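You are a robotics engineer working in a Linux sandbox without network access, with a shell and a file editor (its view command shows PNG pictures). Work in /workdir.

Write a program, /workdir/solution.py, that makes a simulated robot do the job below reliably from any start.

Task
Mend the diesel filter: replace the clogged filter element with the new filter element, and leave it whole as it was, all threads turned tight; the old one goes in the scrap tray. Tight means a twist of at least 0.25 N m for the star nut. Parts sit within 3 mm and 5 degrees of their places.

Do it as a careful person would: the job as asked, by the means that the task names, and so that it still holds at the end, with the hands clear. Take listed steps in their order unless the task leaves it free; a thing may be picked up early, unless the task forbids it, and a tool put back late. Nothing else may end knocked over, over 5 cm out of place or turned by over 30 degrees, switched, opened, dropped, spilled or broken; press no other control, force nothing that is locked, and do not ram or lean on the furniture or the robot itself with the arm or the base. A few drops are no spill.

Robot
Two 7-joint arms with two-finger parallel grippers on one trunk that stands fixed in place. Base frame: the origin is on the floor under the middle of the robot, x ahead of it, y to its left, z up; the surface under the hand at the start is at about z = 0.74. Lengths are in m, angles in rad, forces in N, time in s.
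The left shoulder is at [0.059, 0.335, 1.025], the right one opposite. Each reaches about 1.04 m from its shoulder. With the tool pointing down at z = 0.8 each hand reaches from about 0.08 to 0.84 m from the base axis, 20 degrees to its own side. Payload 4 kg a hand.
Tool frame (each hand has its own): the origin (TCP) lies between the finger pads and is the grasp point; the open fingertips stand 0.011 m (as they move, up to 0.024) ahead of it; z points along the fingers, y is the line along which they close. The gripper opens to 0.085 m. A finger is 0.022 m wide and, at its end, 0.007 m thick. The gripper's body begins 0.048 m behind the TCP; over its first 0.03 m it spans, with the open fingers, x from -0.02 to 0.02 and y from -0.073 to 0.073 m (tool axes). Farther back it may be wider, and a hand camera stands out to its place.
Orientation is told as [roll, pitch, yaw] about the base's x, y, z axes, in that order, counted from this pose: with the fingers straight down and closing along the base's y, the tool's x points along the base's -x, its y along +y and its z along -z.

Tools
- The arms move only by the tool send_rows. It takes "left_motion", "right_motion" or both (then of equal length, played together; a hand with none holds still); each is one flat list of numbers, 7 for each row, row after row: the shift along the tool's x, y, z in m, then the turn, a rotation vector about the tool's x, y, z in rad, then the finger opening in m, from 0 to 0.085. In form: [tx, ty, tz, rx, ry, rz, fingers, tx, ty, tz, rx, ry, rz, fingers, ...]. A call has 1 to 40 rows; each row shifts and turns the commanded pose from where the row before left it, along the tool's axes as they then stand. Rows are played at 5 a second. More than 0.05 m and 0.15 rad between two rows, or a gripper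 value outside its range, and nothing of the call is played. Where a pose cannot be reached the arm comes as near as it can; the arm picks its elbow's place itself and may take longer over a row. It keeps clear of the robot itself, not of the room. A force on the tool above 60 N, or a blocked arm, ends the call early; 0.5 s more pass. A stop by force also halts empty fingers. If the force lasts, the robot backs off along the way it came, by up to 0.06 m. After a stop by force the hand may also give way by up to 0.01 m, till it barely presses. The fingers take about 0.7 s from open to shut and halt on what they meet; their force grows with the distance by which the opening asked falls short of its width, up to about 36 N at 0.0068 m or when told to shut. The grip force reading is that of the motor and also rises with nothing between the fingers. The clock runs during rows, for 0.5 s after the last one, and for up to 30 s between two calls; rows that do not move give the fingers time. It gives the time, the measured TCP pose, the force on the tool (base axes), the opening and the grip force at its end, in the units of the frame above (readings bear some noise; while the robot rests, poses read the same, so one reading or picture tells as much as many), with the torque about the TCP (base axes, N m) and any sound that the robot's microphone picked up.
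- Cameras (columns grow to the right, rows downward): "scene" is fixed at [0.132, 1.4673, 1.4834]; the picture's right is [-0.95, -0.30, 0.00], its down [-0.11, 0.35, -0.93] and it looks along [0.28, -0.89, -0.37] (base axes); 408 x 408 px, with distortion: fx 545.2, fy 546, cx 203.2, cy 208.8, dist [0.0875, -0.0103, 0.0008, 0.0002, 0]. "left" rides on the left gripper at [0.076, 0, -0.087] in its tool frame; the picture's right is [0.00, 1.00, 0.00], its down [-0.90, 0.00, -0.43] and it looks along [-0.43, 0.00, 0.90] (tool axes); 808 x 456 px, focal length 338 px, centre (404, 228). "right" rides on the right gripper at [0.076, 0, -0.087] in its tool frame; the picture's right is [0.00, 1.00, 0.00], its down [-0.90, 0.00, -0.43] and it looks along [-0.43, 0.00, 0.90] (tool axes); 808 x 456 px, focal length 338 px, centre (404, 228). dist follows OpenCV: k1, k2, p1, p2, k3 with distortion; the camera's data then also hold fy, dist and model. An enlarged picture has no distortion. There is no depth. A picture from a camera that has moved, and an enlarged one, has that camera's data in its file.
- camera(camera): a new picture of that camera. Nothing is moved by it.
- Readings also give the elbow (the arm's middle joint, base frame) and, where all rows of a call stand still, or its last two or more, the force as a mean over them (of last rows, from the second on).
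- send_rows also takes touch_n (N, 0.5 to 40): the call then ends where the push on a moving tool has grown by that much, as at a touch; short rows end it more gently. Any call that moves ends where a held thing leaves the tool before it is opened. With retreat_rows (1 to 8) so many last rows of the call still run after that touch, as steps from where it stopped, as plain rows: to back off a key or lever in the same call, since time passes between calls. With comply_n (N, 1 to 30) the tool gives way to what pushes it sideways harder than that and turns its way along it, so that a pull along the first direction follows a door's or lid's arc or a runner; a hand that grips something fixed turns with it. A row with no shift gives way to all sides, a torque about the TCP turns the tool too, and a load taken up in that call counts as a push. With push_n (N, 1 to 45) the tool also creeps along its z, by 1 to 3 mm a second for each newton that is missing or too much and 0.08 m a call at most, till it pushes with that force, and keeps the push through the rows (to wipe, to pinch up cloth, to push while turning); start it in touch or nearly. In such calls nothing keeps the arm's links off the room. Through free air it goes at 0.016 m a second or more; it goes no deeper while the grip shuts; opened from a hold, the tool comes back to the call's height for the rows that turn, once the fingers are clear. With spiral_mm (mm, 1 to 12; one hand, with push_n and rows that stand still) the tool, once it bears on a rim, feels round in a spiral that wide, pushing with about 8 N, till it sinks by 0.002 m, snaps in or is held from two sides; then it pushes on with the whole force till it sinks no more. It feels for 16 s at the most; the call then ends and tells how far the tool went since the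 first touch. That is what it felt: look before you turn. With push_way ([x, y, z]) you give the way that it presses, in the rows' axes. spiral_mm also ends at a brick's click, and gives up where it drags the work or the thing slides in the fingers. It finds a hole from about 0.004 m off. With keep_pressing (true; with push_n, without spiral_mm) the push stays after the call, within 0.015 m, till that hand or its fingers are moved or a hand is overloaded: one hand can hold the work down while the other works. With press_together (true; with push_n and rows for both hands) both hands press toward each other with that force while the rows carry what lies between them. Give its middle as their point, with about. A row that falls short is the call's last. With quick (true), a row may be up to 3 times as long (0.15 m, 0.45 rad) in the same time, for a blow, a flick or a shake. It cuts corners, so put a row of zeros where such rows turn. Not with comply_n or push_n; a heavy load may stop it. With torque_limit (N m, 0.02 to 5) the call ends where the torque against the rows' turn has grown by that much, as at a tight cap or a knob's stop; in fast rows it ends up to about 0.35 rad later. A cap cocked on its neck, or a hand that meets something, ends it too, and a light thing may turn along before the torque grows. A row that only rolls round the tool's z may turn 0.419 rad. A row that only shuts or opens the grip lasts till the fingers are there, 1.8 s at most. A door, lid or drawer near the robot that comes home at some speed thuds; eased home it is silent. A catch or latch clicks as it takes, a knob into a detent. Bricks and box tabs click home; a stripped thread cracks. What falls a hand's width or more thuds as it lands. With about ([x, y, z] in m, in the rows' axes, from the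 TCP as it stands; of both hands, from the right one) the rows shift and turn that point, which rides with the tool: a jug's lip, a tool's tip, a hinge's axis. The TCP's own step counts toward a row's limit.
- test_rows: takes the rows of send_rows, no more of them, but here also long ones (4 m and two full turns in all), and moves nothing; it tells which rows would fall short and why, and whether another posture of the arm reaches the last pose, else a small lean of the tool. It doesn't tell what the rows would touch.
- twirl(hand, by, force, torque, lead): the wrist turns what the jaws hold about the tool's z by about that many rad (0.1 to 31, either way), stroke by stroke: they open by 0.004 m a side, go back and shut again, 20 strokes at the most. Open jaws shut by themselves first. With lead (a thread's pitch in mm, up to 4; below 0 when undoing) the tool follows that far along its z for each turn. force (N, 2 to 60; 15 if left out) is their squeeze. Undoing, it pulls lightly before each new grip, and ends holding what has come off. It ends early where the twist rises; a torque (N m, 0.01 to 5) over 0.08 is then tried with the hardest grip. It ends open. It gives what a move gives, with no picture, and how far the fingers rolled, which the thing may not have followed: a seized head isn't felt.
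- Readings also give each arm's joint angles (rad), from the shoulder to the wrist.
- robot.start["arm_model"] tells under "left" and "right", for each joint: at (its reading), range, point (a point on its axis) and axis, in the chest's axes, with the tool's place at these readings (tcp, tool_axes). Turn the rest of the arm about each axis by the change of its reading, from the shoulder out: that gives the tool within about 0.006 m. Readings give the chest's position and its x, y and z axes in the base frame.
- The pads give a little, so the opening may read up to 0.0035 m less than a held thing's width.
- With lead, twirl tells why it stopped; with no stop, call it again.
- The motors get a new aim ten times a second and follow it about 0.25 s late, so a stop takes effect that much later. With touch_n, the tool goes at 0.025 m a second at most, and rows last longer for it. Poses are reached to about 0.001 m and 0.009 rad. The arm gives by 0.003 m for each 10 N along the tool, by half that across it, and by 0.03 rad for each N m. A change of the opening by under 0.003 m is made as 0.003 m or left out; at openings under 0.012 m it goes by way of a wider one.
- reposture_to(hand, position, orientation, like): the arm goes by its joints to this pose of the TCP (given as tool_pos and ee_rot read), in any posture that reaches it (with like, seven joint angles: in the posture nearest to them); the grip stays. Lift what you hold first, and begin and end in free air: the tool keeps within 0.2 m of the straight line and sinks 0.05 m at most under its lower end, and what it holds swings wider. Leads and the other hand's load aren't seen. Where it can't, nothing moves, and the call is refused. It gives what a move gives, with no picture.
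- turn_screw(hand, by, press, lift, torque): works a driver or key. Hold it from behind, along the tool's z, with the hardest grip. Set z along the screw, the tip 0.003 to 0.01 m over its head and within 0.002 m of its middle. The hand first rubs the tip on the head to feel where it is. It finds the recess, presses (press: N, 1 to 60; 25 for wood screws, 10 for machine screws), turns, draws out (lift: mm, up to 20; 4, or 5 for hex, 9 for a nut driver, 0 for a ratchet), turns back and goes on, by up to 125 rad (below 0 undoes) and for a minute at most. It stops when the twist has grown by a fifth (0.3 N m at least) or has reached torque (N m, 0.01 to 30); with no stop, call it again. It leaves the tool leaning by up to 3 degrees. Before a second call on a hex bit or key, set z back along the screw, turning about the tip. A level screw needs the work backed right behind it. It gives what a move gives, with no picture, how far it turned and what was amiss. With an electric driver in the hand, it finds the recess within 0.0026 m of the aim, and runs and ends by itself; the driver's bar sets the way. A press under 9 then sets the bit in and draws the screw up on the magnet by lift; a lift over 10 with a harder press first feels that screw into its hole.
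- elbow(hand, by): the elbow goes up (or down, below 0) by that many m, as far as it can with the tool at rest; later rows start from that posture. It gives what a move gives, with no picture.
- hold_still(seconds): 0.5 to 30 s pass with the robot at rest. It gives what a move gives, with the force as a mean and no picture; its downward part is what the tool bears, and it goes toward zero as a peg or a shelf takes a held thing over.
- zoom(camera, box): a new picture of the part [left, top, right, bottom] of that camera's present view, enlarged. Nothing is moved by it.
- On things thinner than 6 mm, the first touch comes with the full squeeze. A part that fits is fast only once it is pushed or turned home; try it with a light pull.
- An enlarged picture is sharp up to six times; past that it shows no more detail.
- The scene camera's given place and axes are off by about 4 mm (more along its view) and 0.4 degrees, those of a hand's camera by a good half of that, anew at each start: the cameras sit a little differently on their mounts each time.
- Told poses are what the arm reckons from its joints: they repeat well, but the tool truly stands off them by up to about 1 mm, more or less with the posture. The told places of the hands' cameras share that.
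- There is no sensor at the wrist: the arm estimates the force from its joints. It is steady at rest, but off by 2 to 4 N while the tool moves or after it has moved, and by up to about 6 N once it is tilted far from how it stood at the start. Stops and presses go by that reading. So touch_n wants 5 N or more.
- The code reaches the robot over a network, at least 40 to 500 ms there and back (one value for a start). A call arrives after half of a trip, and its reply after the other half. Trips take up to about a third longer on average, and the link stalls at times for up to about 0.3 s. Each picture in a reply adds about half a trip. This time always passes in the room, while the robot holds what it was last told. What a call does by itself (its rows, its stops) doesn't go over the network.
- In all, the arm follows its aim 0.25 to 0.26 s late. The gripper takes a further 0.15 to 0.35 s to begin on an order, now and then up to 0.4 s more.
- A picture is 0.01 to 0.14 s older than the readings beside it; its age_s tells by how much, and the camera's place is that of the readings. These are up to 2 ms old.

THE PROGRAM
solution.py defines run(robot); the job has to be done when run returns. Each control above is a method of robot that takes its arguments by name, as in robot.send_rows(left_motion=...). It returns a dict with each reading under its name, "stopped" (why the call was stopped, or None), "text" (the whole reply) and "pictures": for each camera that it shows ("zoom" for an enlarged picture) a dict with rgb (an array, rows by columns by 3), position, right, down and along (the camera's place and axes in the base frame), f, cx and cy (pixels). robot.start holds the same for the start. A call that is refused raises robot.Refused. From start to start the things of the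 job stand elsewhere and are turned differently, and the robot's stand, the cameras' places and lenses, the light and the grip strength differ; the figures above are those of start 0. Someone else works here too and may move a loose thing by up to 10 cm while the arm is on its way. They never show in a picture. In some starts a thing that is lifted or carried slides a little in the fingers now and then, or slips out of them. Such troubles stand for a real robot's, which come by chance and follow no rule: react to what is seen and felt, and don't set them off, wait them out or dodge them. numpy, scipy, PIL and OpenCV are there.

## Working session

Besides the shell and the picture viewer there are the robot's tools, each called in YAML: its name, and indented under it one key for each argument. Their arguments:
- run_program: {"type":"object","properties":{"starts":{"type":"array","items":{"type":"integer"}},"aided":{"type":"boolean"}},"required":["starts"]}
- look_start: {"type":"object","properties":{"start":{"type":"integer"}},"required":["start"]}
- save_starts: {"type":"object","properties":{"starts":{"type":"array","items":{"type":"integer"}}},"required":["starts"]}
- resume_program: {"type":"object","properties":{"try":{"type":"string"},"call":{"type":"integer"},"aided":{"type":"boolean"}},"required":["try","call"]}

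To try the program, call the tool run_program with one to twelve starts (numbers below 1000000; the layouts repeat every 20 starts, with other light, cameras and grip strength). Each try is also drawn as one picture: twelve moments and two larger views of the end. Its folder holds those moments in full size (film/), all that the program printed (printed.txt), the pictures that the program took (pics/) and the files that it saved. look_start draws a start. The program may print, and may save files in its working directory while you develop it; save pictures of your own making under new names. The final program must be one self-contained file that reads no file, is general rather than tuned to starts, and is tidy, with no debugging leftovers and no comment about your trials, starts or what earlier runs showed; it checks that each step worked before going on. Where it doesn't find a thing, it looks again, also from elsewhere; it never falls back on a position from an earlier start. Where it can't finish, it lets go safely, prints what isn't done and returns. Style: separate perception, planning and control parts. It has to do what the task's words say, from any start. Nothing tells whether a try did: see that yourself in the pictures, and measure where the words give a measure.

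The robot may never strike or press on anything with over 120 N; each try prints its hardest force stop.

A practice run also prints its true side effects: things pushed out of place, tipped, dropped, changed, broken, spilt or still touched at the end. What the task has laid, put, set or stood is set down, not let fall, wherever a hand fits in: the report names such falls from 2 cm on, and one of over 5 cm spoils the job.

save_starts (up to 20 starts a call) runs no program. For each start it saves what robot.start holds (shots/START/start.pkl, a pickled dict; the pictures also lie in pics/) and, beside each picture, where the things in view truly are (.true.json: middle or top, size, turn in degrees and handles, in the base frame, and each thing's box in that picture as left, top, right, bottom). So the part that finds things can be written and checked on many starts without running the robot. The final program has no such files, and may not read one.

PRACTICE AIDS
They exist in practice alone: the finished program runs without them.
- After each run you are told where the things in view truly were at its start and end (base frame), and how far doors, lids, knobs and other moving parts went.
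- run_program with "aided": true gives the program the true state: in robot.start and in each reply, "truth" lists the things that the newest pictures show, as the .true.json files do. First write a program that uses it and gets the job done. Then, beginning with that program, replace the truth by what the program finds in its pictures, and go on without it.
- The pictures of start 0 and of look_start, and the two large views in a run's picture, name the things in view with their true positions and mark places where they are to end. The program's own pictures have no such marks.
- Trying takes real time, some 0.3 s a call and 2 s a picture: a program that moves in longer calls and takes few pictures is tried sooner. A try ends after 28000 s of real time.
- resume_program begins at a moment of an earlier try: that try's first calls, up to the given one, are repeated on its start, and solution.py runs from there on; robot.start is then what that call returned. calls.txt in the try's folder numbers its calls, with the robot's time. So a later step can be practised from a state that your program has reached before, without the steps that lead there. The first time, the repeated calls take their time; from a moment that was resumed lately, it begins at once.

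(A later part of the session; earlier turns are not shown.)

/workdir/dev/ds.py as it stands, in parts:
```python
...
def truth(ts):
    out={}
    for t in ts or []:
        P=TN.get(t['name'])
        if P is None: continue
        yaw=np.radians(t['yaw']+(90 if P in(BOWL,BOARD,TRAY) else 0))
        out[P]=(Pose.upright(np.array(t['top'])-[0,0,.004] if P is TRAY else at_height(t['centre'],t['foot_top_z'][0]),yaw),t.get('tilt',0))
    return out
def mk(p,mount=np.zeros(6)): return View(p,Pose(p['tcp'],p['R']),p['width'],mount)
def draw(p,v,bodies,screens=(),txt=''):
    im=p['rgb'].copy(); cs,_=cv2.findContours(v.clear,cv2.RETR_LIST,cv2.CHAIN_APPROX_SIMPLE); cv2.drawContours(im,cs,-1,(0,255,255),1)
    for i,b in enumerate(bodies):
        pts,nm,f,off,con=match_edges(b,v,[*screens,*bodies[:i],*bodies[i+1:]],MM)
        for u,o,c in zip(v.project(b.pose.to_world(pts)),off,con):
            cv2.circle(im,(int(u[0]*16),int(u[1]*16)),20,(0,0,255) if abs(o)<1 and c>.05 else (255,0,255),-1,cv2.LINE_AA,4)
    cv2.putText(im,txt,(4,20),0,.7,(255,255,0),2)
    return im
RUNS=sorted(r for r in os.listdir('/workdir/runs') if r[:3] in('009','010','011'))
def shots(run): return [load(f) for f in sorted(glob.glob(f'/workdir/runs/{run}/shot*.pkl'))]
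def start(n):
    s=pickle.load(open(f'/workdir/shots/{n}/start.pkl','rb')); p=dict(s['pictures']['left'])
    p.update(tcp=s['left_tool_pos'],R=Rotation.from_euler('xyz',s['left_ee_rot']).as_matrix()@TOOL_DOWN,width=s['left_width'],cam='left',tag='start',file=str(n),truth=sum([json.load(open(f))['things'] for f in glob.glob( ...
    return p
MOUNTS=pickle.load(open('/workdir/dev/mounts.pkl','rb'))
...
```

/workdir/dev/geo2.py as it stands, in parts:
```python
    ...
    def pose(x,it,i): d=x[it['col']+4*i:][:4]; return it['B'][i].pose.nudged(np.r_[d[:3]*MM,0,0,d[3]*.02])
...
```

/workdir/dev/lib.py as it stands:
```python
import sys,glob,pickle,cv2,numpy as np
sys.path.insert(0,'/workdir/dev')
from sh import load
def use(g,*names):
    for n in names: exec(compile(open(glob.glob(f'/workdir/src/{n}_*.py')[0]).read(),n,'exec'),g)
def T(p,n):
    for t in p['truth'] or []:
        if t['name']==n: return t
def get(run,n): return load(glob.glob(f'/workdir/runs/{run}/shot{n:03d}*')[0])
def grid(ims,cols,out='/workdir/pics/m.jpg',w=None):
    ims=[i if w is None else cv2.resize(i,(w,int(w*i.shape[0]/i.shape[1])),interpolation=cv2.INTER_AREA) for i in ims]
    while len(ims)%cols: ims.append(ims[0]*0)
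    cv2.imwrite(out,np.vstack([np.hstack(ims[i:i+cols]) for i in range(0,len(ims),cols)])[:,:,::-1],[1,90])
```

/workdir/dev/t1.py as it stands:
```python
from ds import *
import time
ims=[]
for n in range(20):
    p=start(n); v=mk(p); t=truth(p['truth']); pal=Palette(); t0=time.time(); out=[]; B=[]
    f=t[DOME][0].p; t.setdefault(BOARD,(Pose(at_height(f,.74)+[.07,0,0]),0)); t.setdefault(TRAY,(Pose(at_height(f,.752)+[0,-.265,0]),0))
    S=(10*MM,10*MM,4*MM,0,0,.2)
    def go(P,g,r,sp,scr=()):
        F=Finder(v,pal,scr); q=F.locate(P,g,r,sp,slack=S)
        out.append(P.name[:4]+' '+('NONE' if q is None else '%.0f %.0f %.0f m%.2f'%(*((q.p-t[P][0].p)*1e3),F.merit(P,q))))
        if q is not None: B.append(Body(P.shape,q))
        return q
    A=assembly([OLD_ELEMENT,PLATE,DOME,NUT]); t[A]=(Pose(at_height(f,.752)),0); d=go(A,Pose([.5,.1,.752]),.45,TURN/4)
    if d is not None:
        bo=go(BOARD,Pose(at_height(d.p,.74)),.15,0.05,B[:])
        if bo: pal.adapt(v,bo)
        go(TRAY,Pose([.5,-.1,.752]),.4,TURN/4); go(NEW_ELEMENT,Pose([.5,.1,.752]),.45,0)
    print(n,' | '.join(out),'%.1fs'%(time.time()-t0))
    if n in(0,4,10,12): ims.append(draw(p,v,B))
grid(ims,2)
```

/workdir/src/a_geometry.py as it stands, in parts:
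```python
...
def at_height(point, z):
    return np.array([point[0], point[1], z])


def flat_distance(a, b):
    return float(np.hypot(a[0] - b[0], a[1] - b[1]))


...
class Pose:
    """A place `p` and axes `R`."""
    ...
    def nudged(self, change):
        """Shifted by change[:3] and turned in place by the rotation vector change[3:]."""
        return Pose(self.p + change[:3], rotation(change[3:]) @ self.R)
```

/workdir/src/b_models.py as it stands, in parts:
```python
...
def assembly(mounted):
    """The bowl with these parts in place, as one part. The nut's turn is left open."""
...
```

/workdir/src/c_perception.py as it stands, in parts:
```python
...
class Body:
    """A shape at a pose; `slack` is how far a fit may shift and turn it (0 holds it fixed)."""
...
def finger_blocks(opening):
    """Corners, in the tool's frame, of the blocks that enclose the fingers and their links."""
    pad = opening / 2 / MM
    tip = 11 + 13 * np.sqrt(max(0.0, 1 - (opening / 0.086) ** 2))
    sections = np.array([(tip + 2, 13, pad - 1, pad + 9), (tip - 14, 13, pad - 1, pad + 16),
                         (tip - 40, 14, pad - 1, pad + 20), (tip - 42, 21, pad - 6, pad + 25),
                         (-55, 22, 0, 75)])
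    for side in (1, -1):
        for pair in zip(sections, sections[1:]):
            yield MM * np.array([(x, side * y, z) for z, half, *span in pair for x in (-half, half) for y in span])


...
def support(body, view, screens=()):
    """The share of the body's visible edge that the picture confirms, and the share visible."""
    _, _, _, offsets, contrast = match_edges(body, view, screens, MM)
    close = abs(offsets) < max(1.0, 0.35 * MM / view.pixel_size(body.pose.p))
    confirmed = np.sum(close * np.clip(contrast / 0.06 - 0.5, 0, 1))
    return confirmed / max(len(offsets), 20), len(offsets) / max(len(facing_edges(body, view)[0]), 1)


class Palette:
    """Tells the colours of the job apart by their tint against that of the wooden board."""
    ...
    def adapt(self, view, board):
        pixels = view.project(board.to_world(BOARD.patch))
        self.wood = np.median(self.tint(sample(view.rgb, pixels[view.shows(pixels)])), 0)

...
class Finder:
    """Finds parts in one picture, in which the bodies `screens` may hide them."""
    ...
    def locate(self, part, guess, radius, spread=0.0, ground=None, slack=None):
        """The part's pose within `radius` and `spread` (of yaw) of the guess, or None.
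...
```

```bash
cd /workdir; python - <<'E'
s=open('src/c_perception.py').read()
s=s.replace("tip = 11 + 13 * np.sqrt","tip = 8 + 13 * np.sqrt").replace("[(tip + 2, 13, pad - 1, pad + 9), (tip - 14, 13, pad - 1, pad + 16),","[(tip + 1, 12, pad - 1, pad + 9), (tip - 12, 13, pad - 1, pad + 16),").replace("(tip - 40, 14,","(tip - 36, 14,").replace("(tip - 42, 21,","(tip - 38, 21,")
open('src/c_perception.py','w').write(s)
E
cd dev; cat > t3.py <<'E'
from ds import *
import time
from collections import defaultdict
rng=np.random.default_rng(0); E=defaultdict(list); bad=[]; ims=[]
def off(r): a=rng.uniform(0,TURN); return np.array([np.cos(a),np.sin(a),0])*r*np.sqrt(rng.uniform())
def state(run,n):
    if run[:3]=='011' or n<5: return [OLD_ELEMENT,PLATE,DOME,NUT]
    for k,m in ((10,[OLD_ELEMENT,PLATE,DOME]),(15,[OLD_ELEMENT,PLATE]),(22,[OLD_ELEMENT]),(33,[]),(41,[NEW_ELEMENT]),(49,[NEW_ELEMENT,PLATE]),(56,[NEW_ELEMENT,PLATE,DOME])):
        if n<k: return m
    return [NEW_ELEMENT,PLATE,DOME,NUT]
for run in [r for r in RUNS if any(a in r for a in sys.argv[1:])]:
    p0=start(int(run.split('start')[1])); pal=Palette(); pal.adapt(mk(p0),Pose(at_height(truth(p0['truth'])[DOME][0].p,.74)+[.07,0,0])); last={}
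    for p in shots(run):
        if p['cam']!='left' or p['tag'] in('screw','enter','seat','lost'): continue
        n=int(p['file'].split('shot')[1][:3]); v=mk(p,MOUNTS[run]); t=truth(p['truth']); last.update(t); M=state(run,n)
        held=[P for P,(q,_) in t.items() if P.grip_width and abs(p['width']-P.grip_width)<.003 and flat_distance(q.p,p['tcp'])<.01 and abs(p['tcp'][2]-q.p[2]-P.grip_height)<.015 and p['tag'] not in('placed','done','above')]
        bodies={P:Body(P.shape,q[0]) for P,q in t.items() if P not in M and P not in(BOWL,BOARD,TRAY)}
        A=assembly(M)
        if BOWL in last: bodies[A]=Body(A.shape,last[BOWL][0])
        todo=[(P,b,[o for o in bodies.values() if o is not b]) for P,b in bodies.items()]
        if M and M[-1] in t and BOWL in last: todo.append((M[-1],Body(M[-1].shape,t[M[-1]][0]),[o for P,o in bodies.items() if P is not A]+[Body(assembly(M[:-1]).shape,last[BOWL][0])]))
        for P,b,scr in todo:
            F=Finder(v,pal,scr); vis=support(b,v,scr)[1]
            if vis<.3 or t.get(P,(0,0))[1]>5: continue
            kinds=[('held',.005,.2)] if P in held else [('near',.012,.2)]+([('wide',.13,P.period/2)] if P not in M else [])
            for kind,r,sp in kinds:
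                sp=sp if P.period else 0; g=b.pose.nudged(np.r_[off(.75*r),0,0,rng.uniform(-.8,.8)*sp]); t0=time.time()
                q=F.locate(P,g,r,sp,slack=(.003,.003,.003,.05,.1,sp) if kind=='held' else None); k=(P.name+(' on' if P in M else ''),kind)
                if q is None or flat_distance(q.p,b.pose.p)>.004:
                    bad.append(f"{run} {n} {k} vis {vis:.2f} sup {support(b,v,scr)[0]:.2f} {None if q is None else np.round((q.p-b.pose.p)*1e3)}")
                    if len(ims)<12: ims.append(draw(p,v,[b],scr,f'{run} {n} {k}'))
                else: E[k].append([*(q.p-b.pose.p)*1e3,np.degrees(q.lean),support(Body(P.shape,q),v,scr)[0],time.time()-t0])
for k,a in sorted(E.items()):
    a=np.array(a); print(k,len(a),'xy rms %.1f max %.1f | z mean %.1f sd %.1f max %.1f | lean max %.1f | sup min %.2f med %.2f | %.2fs'%(np.sqrt(np.mean(a[:,:2]**2)*2),np.hypot(*a[:,:2].T).max(),a[:,2].mean(),a[:,2].std(),abs(a[:,2]).max(),a[:,3].max(),a[:,4].min(),np.median(a[:,4]),a[:,5].mean()))
print(len(bad)); print('\n'.join(bad[:40]))
if ims: grid(ims,3,w=606)
E
time python t3.py 0 2>&1 | tail -70 | cut -c1-200
```

```text
('clogged element', 'held') 9 xy rms 1.5 max 2.1 | z mean -0.1 sd 0.3 max 0.5 | lean max 1.3 | sup min 0.94 med 0.97 | 0.11s
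('clogged element', 'near') 12 xy rms 1.9 max 3.5 | z mean -0.8 sd 0.6 max 1.9 | lean max 0.0 | sup min 0.63 med 0.88 | 0.10s
('clogged element', 'wide') 11 xy rms 1.7 max 3.2 | z mean -0.7 sd 0.5 max 1.8 | lean max 0.0 | sup min 0.63 med 0.89 | 0.17s
('clogged element on', 'near') 12 xy rms 1.3 max 1.8 | z mean -0.1 sd 0.6 max 1.2 | lean max 0.0 | sup min 0.68 med 0.89 | 0.12s
('dome', 'held') 25 xy rms 1.4 max 2.9 | z mean -0.4 sd 0.5 max 1.3 | lean max 0.7 | sup min 0.79 med 0.85 | 0.11s
('dome', 'near') 19 xy rms 1.1 max 1.7 | z mean -0.2 sd 0.6 max 1.3 | lean max 0.0 | sup min 0.79 med 0.86 | 0.13s
('dome', 'wide') 18 xy rms 1.1 max 1.7 | z mean -0.2 sd 0.6 max 1.3 | lean max 0.0 | sup min 0.81 med 0.86 | 0.27s
('dome on', 'near') 38 xy rms 1.3 max 2.8 | z mean -0.0 sd 0.5 max 1.1 | lean max 0.0 | sup min 0.66 med 0.76 | 0.13s
('filter bowl', 'near') 213 xy rms 1.5 max 3.7 | z mean -0.1 sd 0.5 max 1.9 | lean max 0.0 | sup min 0.59 med 0.82 | 0.25s
('filter bowl', 'wide') 212 xy rms 1.5 max 3.9 | z mean -0.1 sd 0.5 max 2.4 | lean max 0.0 | sup min 0.56 med 0.83 | 1.07s
('new element', 'held') 78 xy rms 1.1 max 2.1 | z mean 0.1 sd 0.4 max 1.4 | lean max 0.8 | sup min 0.75 med 0.88 | 0.11s
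('new element', 'near') 134 xy rms 1.3 max 3.1 | z mean -0.1 sd 0.6 max 1.7 | lean max 0.0 | sup min 0.66 med 0.91 | 0.11s
('new element', 'wide') 134 xy rms 1.2 max 2.8 | z mean -0.1 sd 0.6 max 1.8 | lean max 0.0 | sup min 0.67 med 0.91 | 0.19s
('new element on', 'near') 9 xy rms 1.2 max 1.9 | z mean 0.5 sd 0.3 max 0.9 | lean max 0.0 | sup min 0.87 med 0.91 | 0.11s
('pressure plate', 'held') 15 xy rms 1.6 max 2.7 | z mean 0.2 sd 0.7 max 1.6 | lean max 2.1 | sup min 0.68 med 0.84 | 0.10s
('pressure plate', 'near') 9 xy rms 1.7 max 2.7 | z mean -0.3 sd 0.2 max 0.5 | lean max 0.0 | sup min 0.86 med 0.90 | 0.10s
('pressure plate', 'wide') 9 xy rms 1.7 max 2.7 | z mean -0.3 sd 0.2 max 0.5 | lean max 0.0 | sup min 0.85 med 0.90 | 0.13s
('pressure plate on', 'near') 11 xy rms 1.3 max 1.8 | z mean -0.1 sd 0.2 max 0.3 | lean max 0.0 | sup min 0.76 med 0.89 | 0.12s
('star nut', 'held') 25 xy rms 1.5 max 2.9 | z mean 0.1 sd 0.5 max 1.4 | lean max 1.3 | sup min 0.57 med 0.67 | 0.13s
('star nut', 'near') 69 xy rms 1.4 max 2.5 | z mean 0.0 sd 0.2 max 0.5 | lean max 0.0 | sup min 0.83 med 0.95 | 0.12s
('star nut', 'wide') 63 xy rms 1.4 max 2.5 | z mean 0.0 sd 0.2 max 0.5 | lean max 0.0 | sup min 0.83 med 0.96 | 0.35s
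('star nut on', 'near') 69 xy rms 1.4 max 2.2 | z mean -0.1 sd 0.3 max 0.7 | lean max 0.0 | sup min 0.64 med 0.88 | 0.21s
55
010_start0 15 ('new element', 'near') vis 0.74 sup 0.54 None
010_start0 15 ('new element', 'wide') vis 0.74 sup 0.54 None
010_start0 19 ('star nut', 'near') vis 0.36 sup 0.30 None
010_start0 19 ('star nut', 'wide') vis 0.36 sup 0.30 [ -5. -11.  -0.]
010_start0 30 ('star nut', 'wide') vis 0.37 sup 0.32 [ -6. -11.  -0.]
010_start0 30 ('filter bowl', 'near') vis 0.42 sup 0.19 None
010_start0 31 ('star nut', 'near') vis 0.35 sup 0.43 [ -6. -11.  -0.]
010_start0 31 ('star nut', 'wide') vis 0.35 sup 0.43 None
010_start0 35 ('clogged element', 'near') vis 0.52 sup 0.41 [-5.  2. -1.]
010_start0 35 ('clogged element', 'wide') vis 0.52 sup 0.41 None
010_start0 42 ('star nut', 'near') vis 0.30 sup 0.33 None
010_start0 42 ('star nut', 'wide') vis 0.30 sup 0.33 None
010_start0 54 ('filter bowl', 'wide') vis 0.55 sup 0.23 None
010_start12 19 ('star nut', 'near') vis 0.30 sup 0.20 None
010_start12 19 ('star nut', 'wide') vis 0.30 sup 0.20 None
010_start12 31 ('star nut', 'near') vis 0.54 sup 0.67 [-3. -7. -0.]
010_start12 31 ('star nut', 'wide') vis 0.54 sup 0.67 [-3. -7. -0.]
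010_start12 35 ('clogged element', 'wide') vis 0.52 sup 0.29 None
010_start12 39 ('clogged element', 'near') vis 0.31 sup 0.29 [-1.  6. -0.]
010_start12 39 ('clogged element', 'wide') vis 0.31 sup 0.29 None
010_start12 53 ('dome on', 'near') vis 0.39 sup 0.26 None
010_start14 8 ('star nut', 'near') vis 0.38 sup 0.70 [-6. -7. -0.]
010_start14 8 ('star nut', 'wide') vis 0.38 sup 0.70 [-6. -7. -0.]
010_start14 9 ('star nut', 'wide') vis 0.44 sup 0.66 [-6. -6. -0.]
010_start14 10 ('new element', 'near') vis 0.42 sup 0.60 None
010_start14 10 ('new element', 'wide') vis 0.42 sup 0.60 None
010_start14 13 ('star nut', 'near') vis 0.39 sup 0.95 [-5. -7. -0.]
010_start14 13 ('star nut', 'wide') vis 0.39 sup 0.95 None
010_start14 15 ('star nut', 'wide') vis 0.38 sup 0.89 None
010_start14 35 ('dome', 'wide') vis 0.32 sup 0.67 [-2. -9.  0.]
010_start14 38 ('star nut', 'wide') vis 0.46 sup 0.89 [-6. -7. -0.]
010_start14 39 ('star nut', 'wide') vis 0.46 sup 0.93 None
010_start14 42 ('star nut', 'near') vis 0.42 sup 1.00 [-5. -7. -1.]
010_start14 42 ('star nut', 'wide') vis 0.42 sup 1.00 [-5. -7. -1.]
010_start14 50 ('star nut', 'wide') vis 0.38 sup 0.82 [-6. -7. -0.]
010_start3 8 ('star nut', 'near') vis 0.36 sup 0.17 [-7. -7. -0.]
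010_start3 8 ('star nut', 'wide') vis 0.36 sup 0.17 [-7. -7. -0.]
010_start3 9 ('star nut', 'near') vis 0.41 sup 0.08 [-7. -7. -0.]
010_start3 9 ('star nut', 'wide') vis 0.41 sup 0.08 [-7. -7. -0.]
010_start3 10 ('new element', 'near') vis 0.33 sup 0.22 [-2. -4. -0.]
real	7m9.049s
user	7m1.437s
sys	0m3.100s
```

```bash
cd /workdir
ls src dev
```

```text
dev:
base.py
col.pkl
col.py
ds.py
e1.py
e2.py
e3.py
e4.py
e5.py
e6.py
e7.py
geo.json
geo1.py
geo2.py
lib.py
mock0.py
mont.py
mounts.pkl
rect.py
sh.py
starts.py
t1.py
t2.py
t3.py

src:
a_geometry.py
b_models.py
c_perception.py
```

View /workdir/pics/m.jpg

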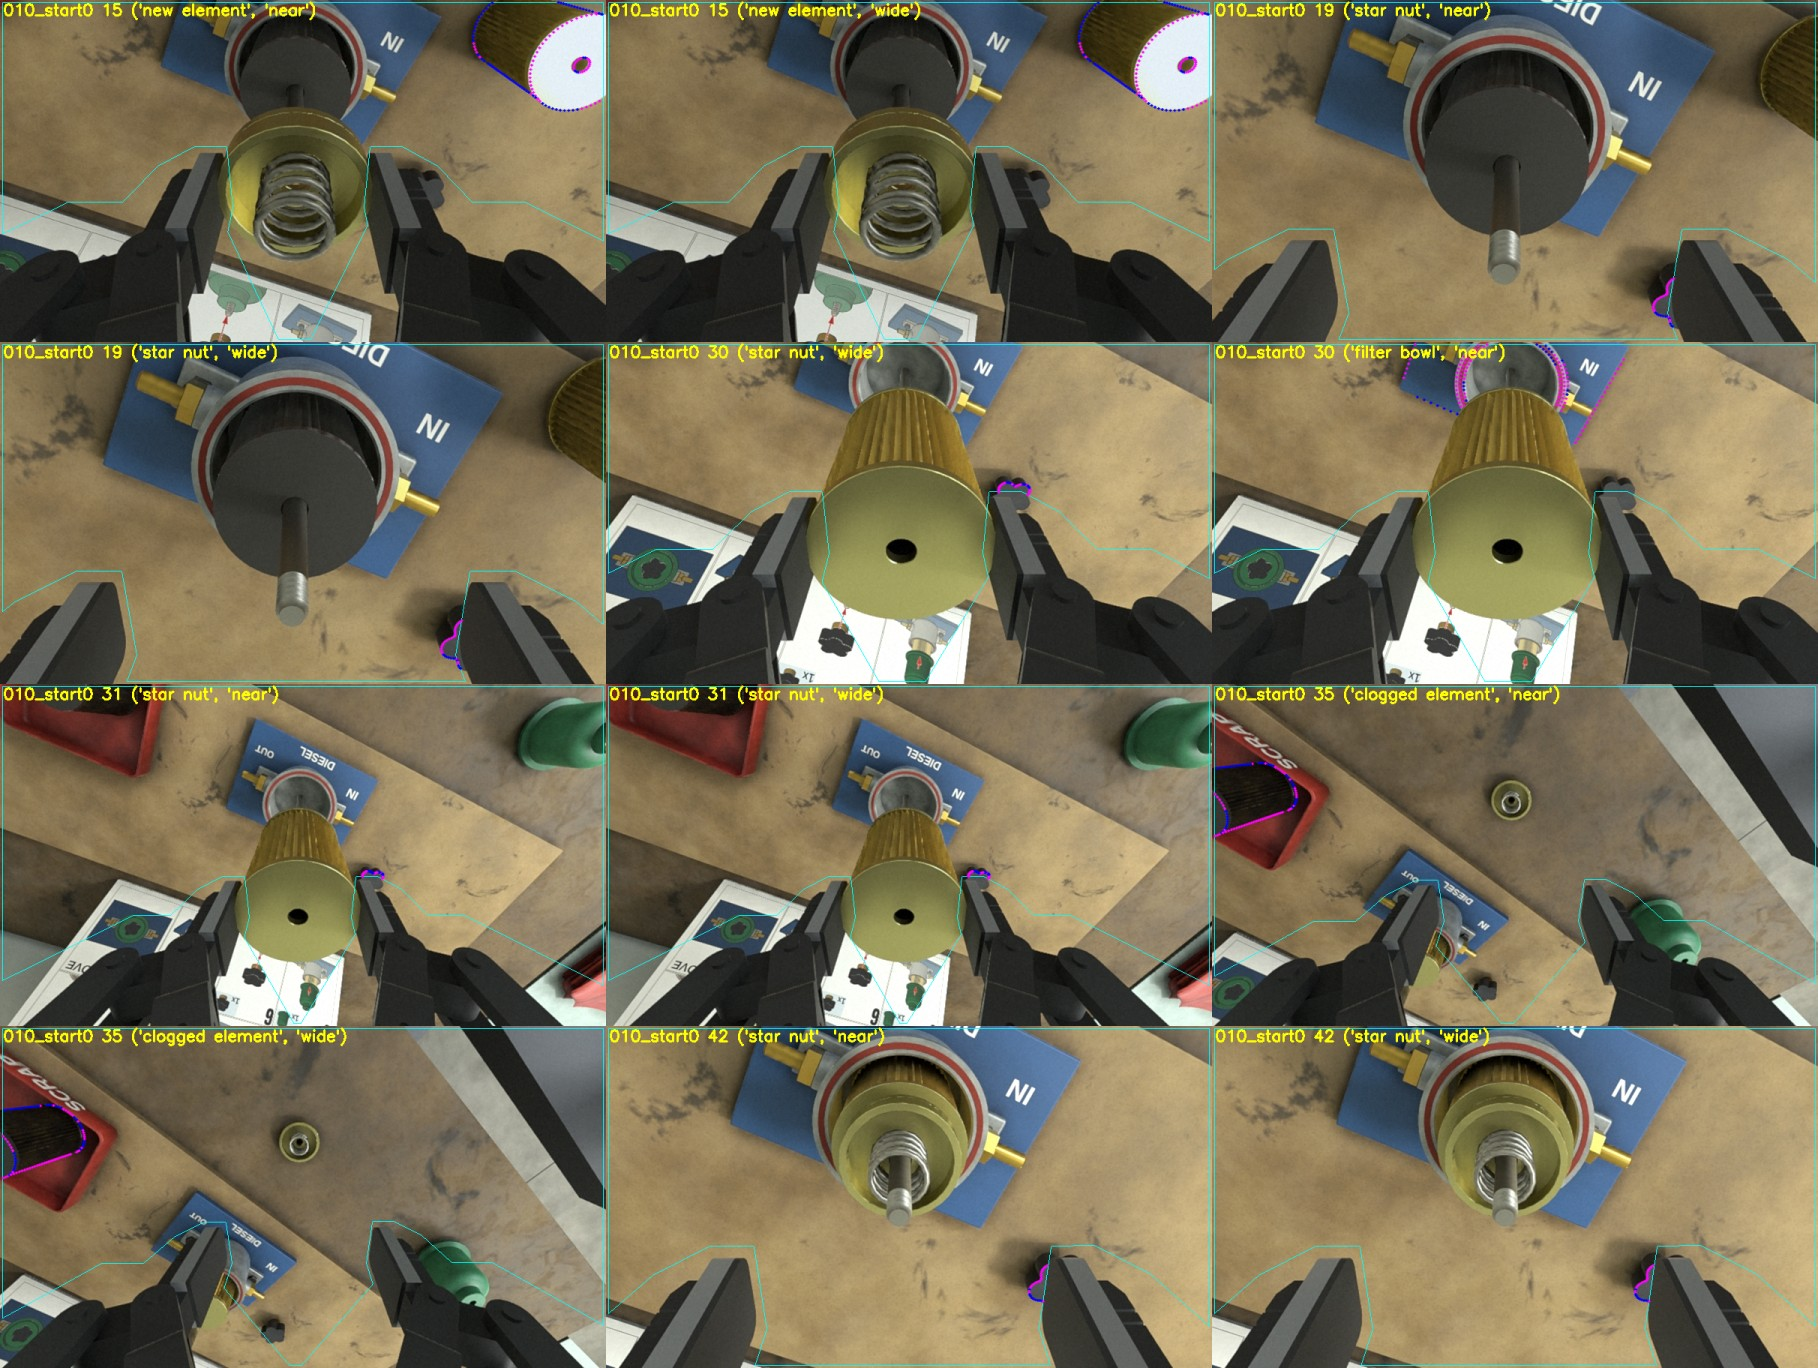

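```bash
cd /workdir; for r in 010_start0 010_start14; do echo == $r; grep -A200 -m1 '^\[do\]' runs/$r/log.txt | grep -v '    T ' | cut -c1-170 | sed 's/ e [^r]* r / r /' | awk '/^\[(do|slow|step)/{print $1,$2,$6,$10,"F",$12,$13,$14,"Mz",$16,$18,$20} /^\(/{printf "   base %s\n",$0} /^   .*(torque|sound|crack)/{print}' | cut -c1-120 | grep -v 'base.*-90.0' ; done; grep -h 'bowl' runs/009_*/log.txt runs/010_*/log.txt | awk '{print $8}' | sort | uniq -c
```

```text
== 010_start0
[do] 311.7/1116 0.9417 0.283 F -4.0 3.7 5.5 Mz 0.19 0.0396 2.41
[do] 328.0/1210 0.9371 0.283 F -0.3 4.1 5.0 Mz 0.25 0.0396 2.41
[do] 341.8/1281 0.9328 0.276 F -3.3 2.8 1.2 Mz 0.08 0.0396 1.911
[do] 354.4/1351 0.9312 0.274 F -4.0 1.6 -1.0 Mz 0.1 0.0396 1.911
[do] 371.1/1475 0.9309 0.274 F -2.6 3.2 0.3 Mz 0.04 0.0396 1.906
[do] 385.2/1571 0.9294 0.276 F -1.1 2.7 -1.0 Mz 0.09 0.0396 1.915
[slow] 403.9/1702 0.9288 0.281 F -1.7 2.3 1.0 Mz 0.12 0.0396 2.492
[slow] 419.4/1814 0.9289 2.714 F -1.0 -0.1 -1.0 Mz -0.06 0.0396 0.328
      ['stopped in row 22 (left hand): the torque grew by the amount asked']
[step] 420.9/1829 0.9289 2.684 F 0.3 -0.6 -1.5 Mz 0.31 0.0396 0.354
[step] 422.4/1845 0.9289 2.649 F 0.0 -1.7 -0.4 Mz 0.51 0.0396 0.384
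[step] 423.9/1860 0.9289 2.606 F 1.5 -0.6 -1.1 Mz 0.39 0.0396 0.421
[step] 425.4/1874 0.9289 2.567 F 0.7 -0.8 -1.8 Mz 0.59 0.0396 0.456
[step] 427.0/1889 0.9289 2.529 F -1.6 -1.9 -1.2 Mz 0.48 0.0396 0.489
[step] 428.5/1903 0.9289 2.492 F -1.6 -0.8 -0.3 Mz 0.66 0.0396 0.522
[step] 430.0/1918 0.9289 2.456 F -1.0 -1.0 -1.1 Mz 0.73 0.0396 0.555
[step] 431.6/1935 0.9289 2.412 F -3.4 -1.6 -0.3 Mz 0.66 0.0396 0.593
   base ([0.585, 0.069, 0.834], -91.0, 0, [0.752, 0.917])
== 010_start14
[do] 309.4/1104 0.9424 0.279 F -1.9 7.9 6.1 Mz 0.12 0.0397 2.203
[do] 330.4/1231 0.9376 0.279 F -0.5 7.1 7.3 Mz 0.16 0.0397 2.234
[do] 348.8/1336 0.9319 0.276 F 1.1 5.8 0.6 Mz 0.05 0.0393 1.967
[do] 364.0/1432 0.9315 0.27 F 0.5 5.5 1.8 Mz 0.05 0.0397 1.895
[do] 378.0/1525 0.9302 0.276 F -0.1 4.6 1.7 Mz 0.09 0.0397 1.902
[do] 391.3/1603 0.929 0.276 F 1.5 3.1 -0.1 Mz 0.04 0.0393 1.887
[slow] 407.4/1707 0.9281 0.274 F -1.1 5.8 -0.2 Mz 0.18 0.0397 2.251
[slow] 422.7/1817 0.9291 2.74 F -0.3 3.4 1.1 Mz 0.04 0.0397 0.037
      ['stopped in row 21 (left hand): the torque grew by the amount asked']
[step] 424.1/1829 0.9291 2.707 F 0.2 2.0 0.2 Mz 0.0 0.0397 0.066
[step] 425.4/1842 0.9291 2.669 F -1.4 3.8 0.9 Mz 0.49 0.0397 0.101
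[step] 426.7/1856 0.9291 2.625 F -2.2 3.3 1.5 Mz 0.39 0.0397 0.14
[step] 428.0/1869 0.9291 2.588 F 0.7 3.5 1.4 Mz 0.59 0.0397 0.173
[step] 429.3/1881 0.9291 2.55 F -1.8 2.6 2.3 Mz 0.66 0.0397 0.209
[step] 430.6/1894 0.9291 2.511 F 0.2 2.5 2.2 Mz 0.18 0.0397 0.244
[step] 431.9/1907 0.9291 2.48 F 1.0 2.1 1.3 Mz 0.22 0.0397 0.274
[step] 433.2/1921 0.929 2.435 F 0.8 2.4 1.1 Mz 0.75 0.0397 0.314
     12 -90.0
      1 -91.0
```

```bash
cd /workdir; grep -E -A1 '^\[(touch|enter|seat|pull|palm)\]' runs/010_start14/log.txt | grep -v '    T ' | grep -v '^--' | cut -c1-150 | head -40; grep -rh -o 'the commanded[^"]\{0,160\}' runs/00[2-7]*/printed.txt runs/*/calls.txt 2>/dev/null | sed 's/[0-9.-]\+/N/g' | sort | uniq -c | head; grep -m3 -A1 'undo' runs/010_start14/log.txt | cut -c1-150
```

```text
[pull] 107.3/449 p 0.5838 -0.0306 0.9415 e 0.0 0.0 0.0 r -0.001 0.002 -1.255 F 0.4 1.5 -1.6 Mz 0.1 w 0.0397 j7 -2.18
      ['stopped in row 4 (left hand): the force on the tool changed by as much as was asked']
[pull] 122.4/509 p 0.5837 -0.0299 0.9506 e -0.1 0.5 0.6 r -0.002 -0.002 -1.255 F 1.0 2.7 -1.5 Mz -0.06 w 0.0397 j7 -2.161
[lift] 123.1/511 p 0.5835 -0.0302 0.97 e -0.3 0.2 0.0 r -0.002 -0.002 -1.255 F -0.2 2.7 -0.5 Mz 0.01 w 0.0397 j7 -2.182
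[touch] 130.6/531 p 0.656 0.1201 0.7817 e 0.0 0.0 0.0 r -0.002 0.006 -3.138 F 0.9 1.0 0.2 Mz 0.12 w 0.0397 j7 -0.047
      ['stopped in row 8 (left hand): the force on the tool changed by as much as was asked']
[touch] 151.8/584 p 0.3855 0.2306 0.8408 e 0.0 0.0 0.0 r -0.002 0.0 0.59 F 1.7 1.3 2.2 Mz 0.26 w 0.0309 j7 2.33
      ['stopped in row 6 (left hand): the force on the tool changed by as much as was asked']
[touch] 171.1/650 p 0.3844 -0.0496 0.7621 e 0.0 0.0 0.0 r -0.002 0.004 0.593 F 0.2 2.1 0.9 Mz 0.15 w 0.0464 j7 1.726
      ['stopped in row 8 (left hand): the force on the tool changed by as much as was asked']
[palm] 182.8/673 p 0.5849 -0.0311 0.8683 e 0.0 0.0 0.0 r 0.0 -0.002 0.295 F 0.0 1.1 2.2 Mz 0.17 w 0.0808 j7 2.243
      ['stopped in row 9 (left hand): the force on the tool changed by as much as was asked']
[touch] 200.8/719 p 0.5643 -0.2741 0.8331 e 0.0 0.0 0.0 r 0.003 -0.546 -0.373 F 0.7 2.5 2.4 Mz -0.11 w 0.0548 j7 2.265
      ['stopped in row 7 (left hand): the force on the tool changed by as much as was asked']
[enter] 224.9/784 p 0.5875 -0.0297 0.9891 e 1.5 -0.0 -0.9 r -0.003 0.0 0.29 F 1.3 1.5 0.1 Mz 0.14 w 0.0556 j7 2.25
[seat] 230.9/811 p 0.5871 -0.0296 0.8685 e 0.0 0.0 0.0 r -0.005 0.0 0.29 F -0.7 1.6 2.6 Mz 0.16 w 0.0556 j7 2.255
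      ['stopped in row 27 (left hand): the force on the tool changed by as much as was asked']
[enter] 249.3/868 p 0.585 -0.0299 0.9269 e 0.5 -0.0 -1.1 r 0.007 -0.004 0.295 F 0.8 1.0 0.7 Mz 0.13 w 0.0464 j7 2.232
[seat] 252.5/889 p 0.5852 -0.03 0.8794 e 0.0 0.0 0.0 r 0.0 -0.003 0.293 F 0.6 2.9 1.4 Mz 0.21 w 0.0464 j7 2.241
      ['stopped in row 11 (left hand): the force on the tool changed by as much as was asked']
[enter] 274.6/950 p 0.5844 -0.0299 0.9449 e -0.6 -0.2 -0.1 r 0.004 0.002 0.291 F 1.1 -0.1 -1.1 Mz 0.15 w 0.0309 j7 2.244
[seat] 276.9/961 p 0.585 -0.0303 0.9188 e 0.0 0.0 0.0 r 0.002 0.0 0.291 F 0.1 1.3 0.7 Mz 0.17 w 0.0309 j7 2.241
      ['stopped in row 7 (left hand): the force on the tool changed by as much as was asked']
[enter] 299.9/1025 p 0.5846 -0.0315 0.9432 e 0.0 0.0 0.0 r -0.002 0.002 -0.979 F 1.0 2.6 1.6 Mz 0.14 w 0.0397 j7 -2.443
      ['stopped in row 5 (left hand): the force on the tool changed by as much as was asked']
      1 the commanded pose is now the measured one
      1 the commanded pose is now the measured one']
     14 the commanded pose now lies on the row's line, as far along as the tool got
[undo] 29.1/93 p 0.5839 -0.0304 0.9351 e 0.1 0.0 -1.9 r -0.004 0.0 -1.25 F 1.8 1.0 -0.5 Mz 0.16 w 0.0397 j7 -2.149
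[back] 36.0/109 p 0.5852 -0.0306 0.9353 e 0.2 0.7 -1.7 r 0.0 0.0 0.002 F 1.2 1.0 0.3 Mz 0.19 w 0.0397 j7 2.164
[undo] 41.5/154 p 0.5841 -0.0308 0.9361 e 0.3 -0.4 -1.9 r -0.002 0.0 -1.253 F 1.8 -0.5 -0.3 Mz 0.01 w 0.0397 j7 -2.149
[back] 48.4/170 p 0.5849 -0.0308 0.9359 e -0.1 0.5 -2.1 r 0.004 -0.002 0.002 F 1.0 2.0 1.3 Mz 0.14 w 0.0397 j7 2.164
[undo] 53.9/210 p 0.5838 -0.0305 0.9363 e 0.0 -0.1 -2.7 r 0.002 -0.002 -1.255 F 0.7 2.1 -0.6 Mz 0.08 w 0.0397 j7 -2.142
[back] 61.5/229 p 0.5849 -0.0308 0.9373 e -0.1 0.5 -1.7 r 0.0 -0.002 -0.002 F 1.7 1.4 1.1 Mz 0.15 w 0.0397 j7 2.178
```

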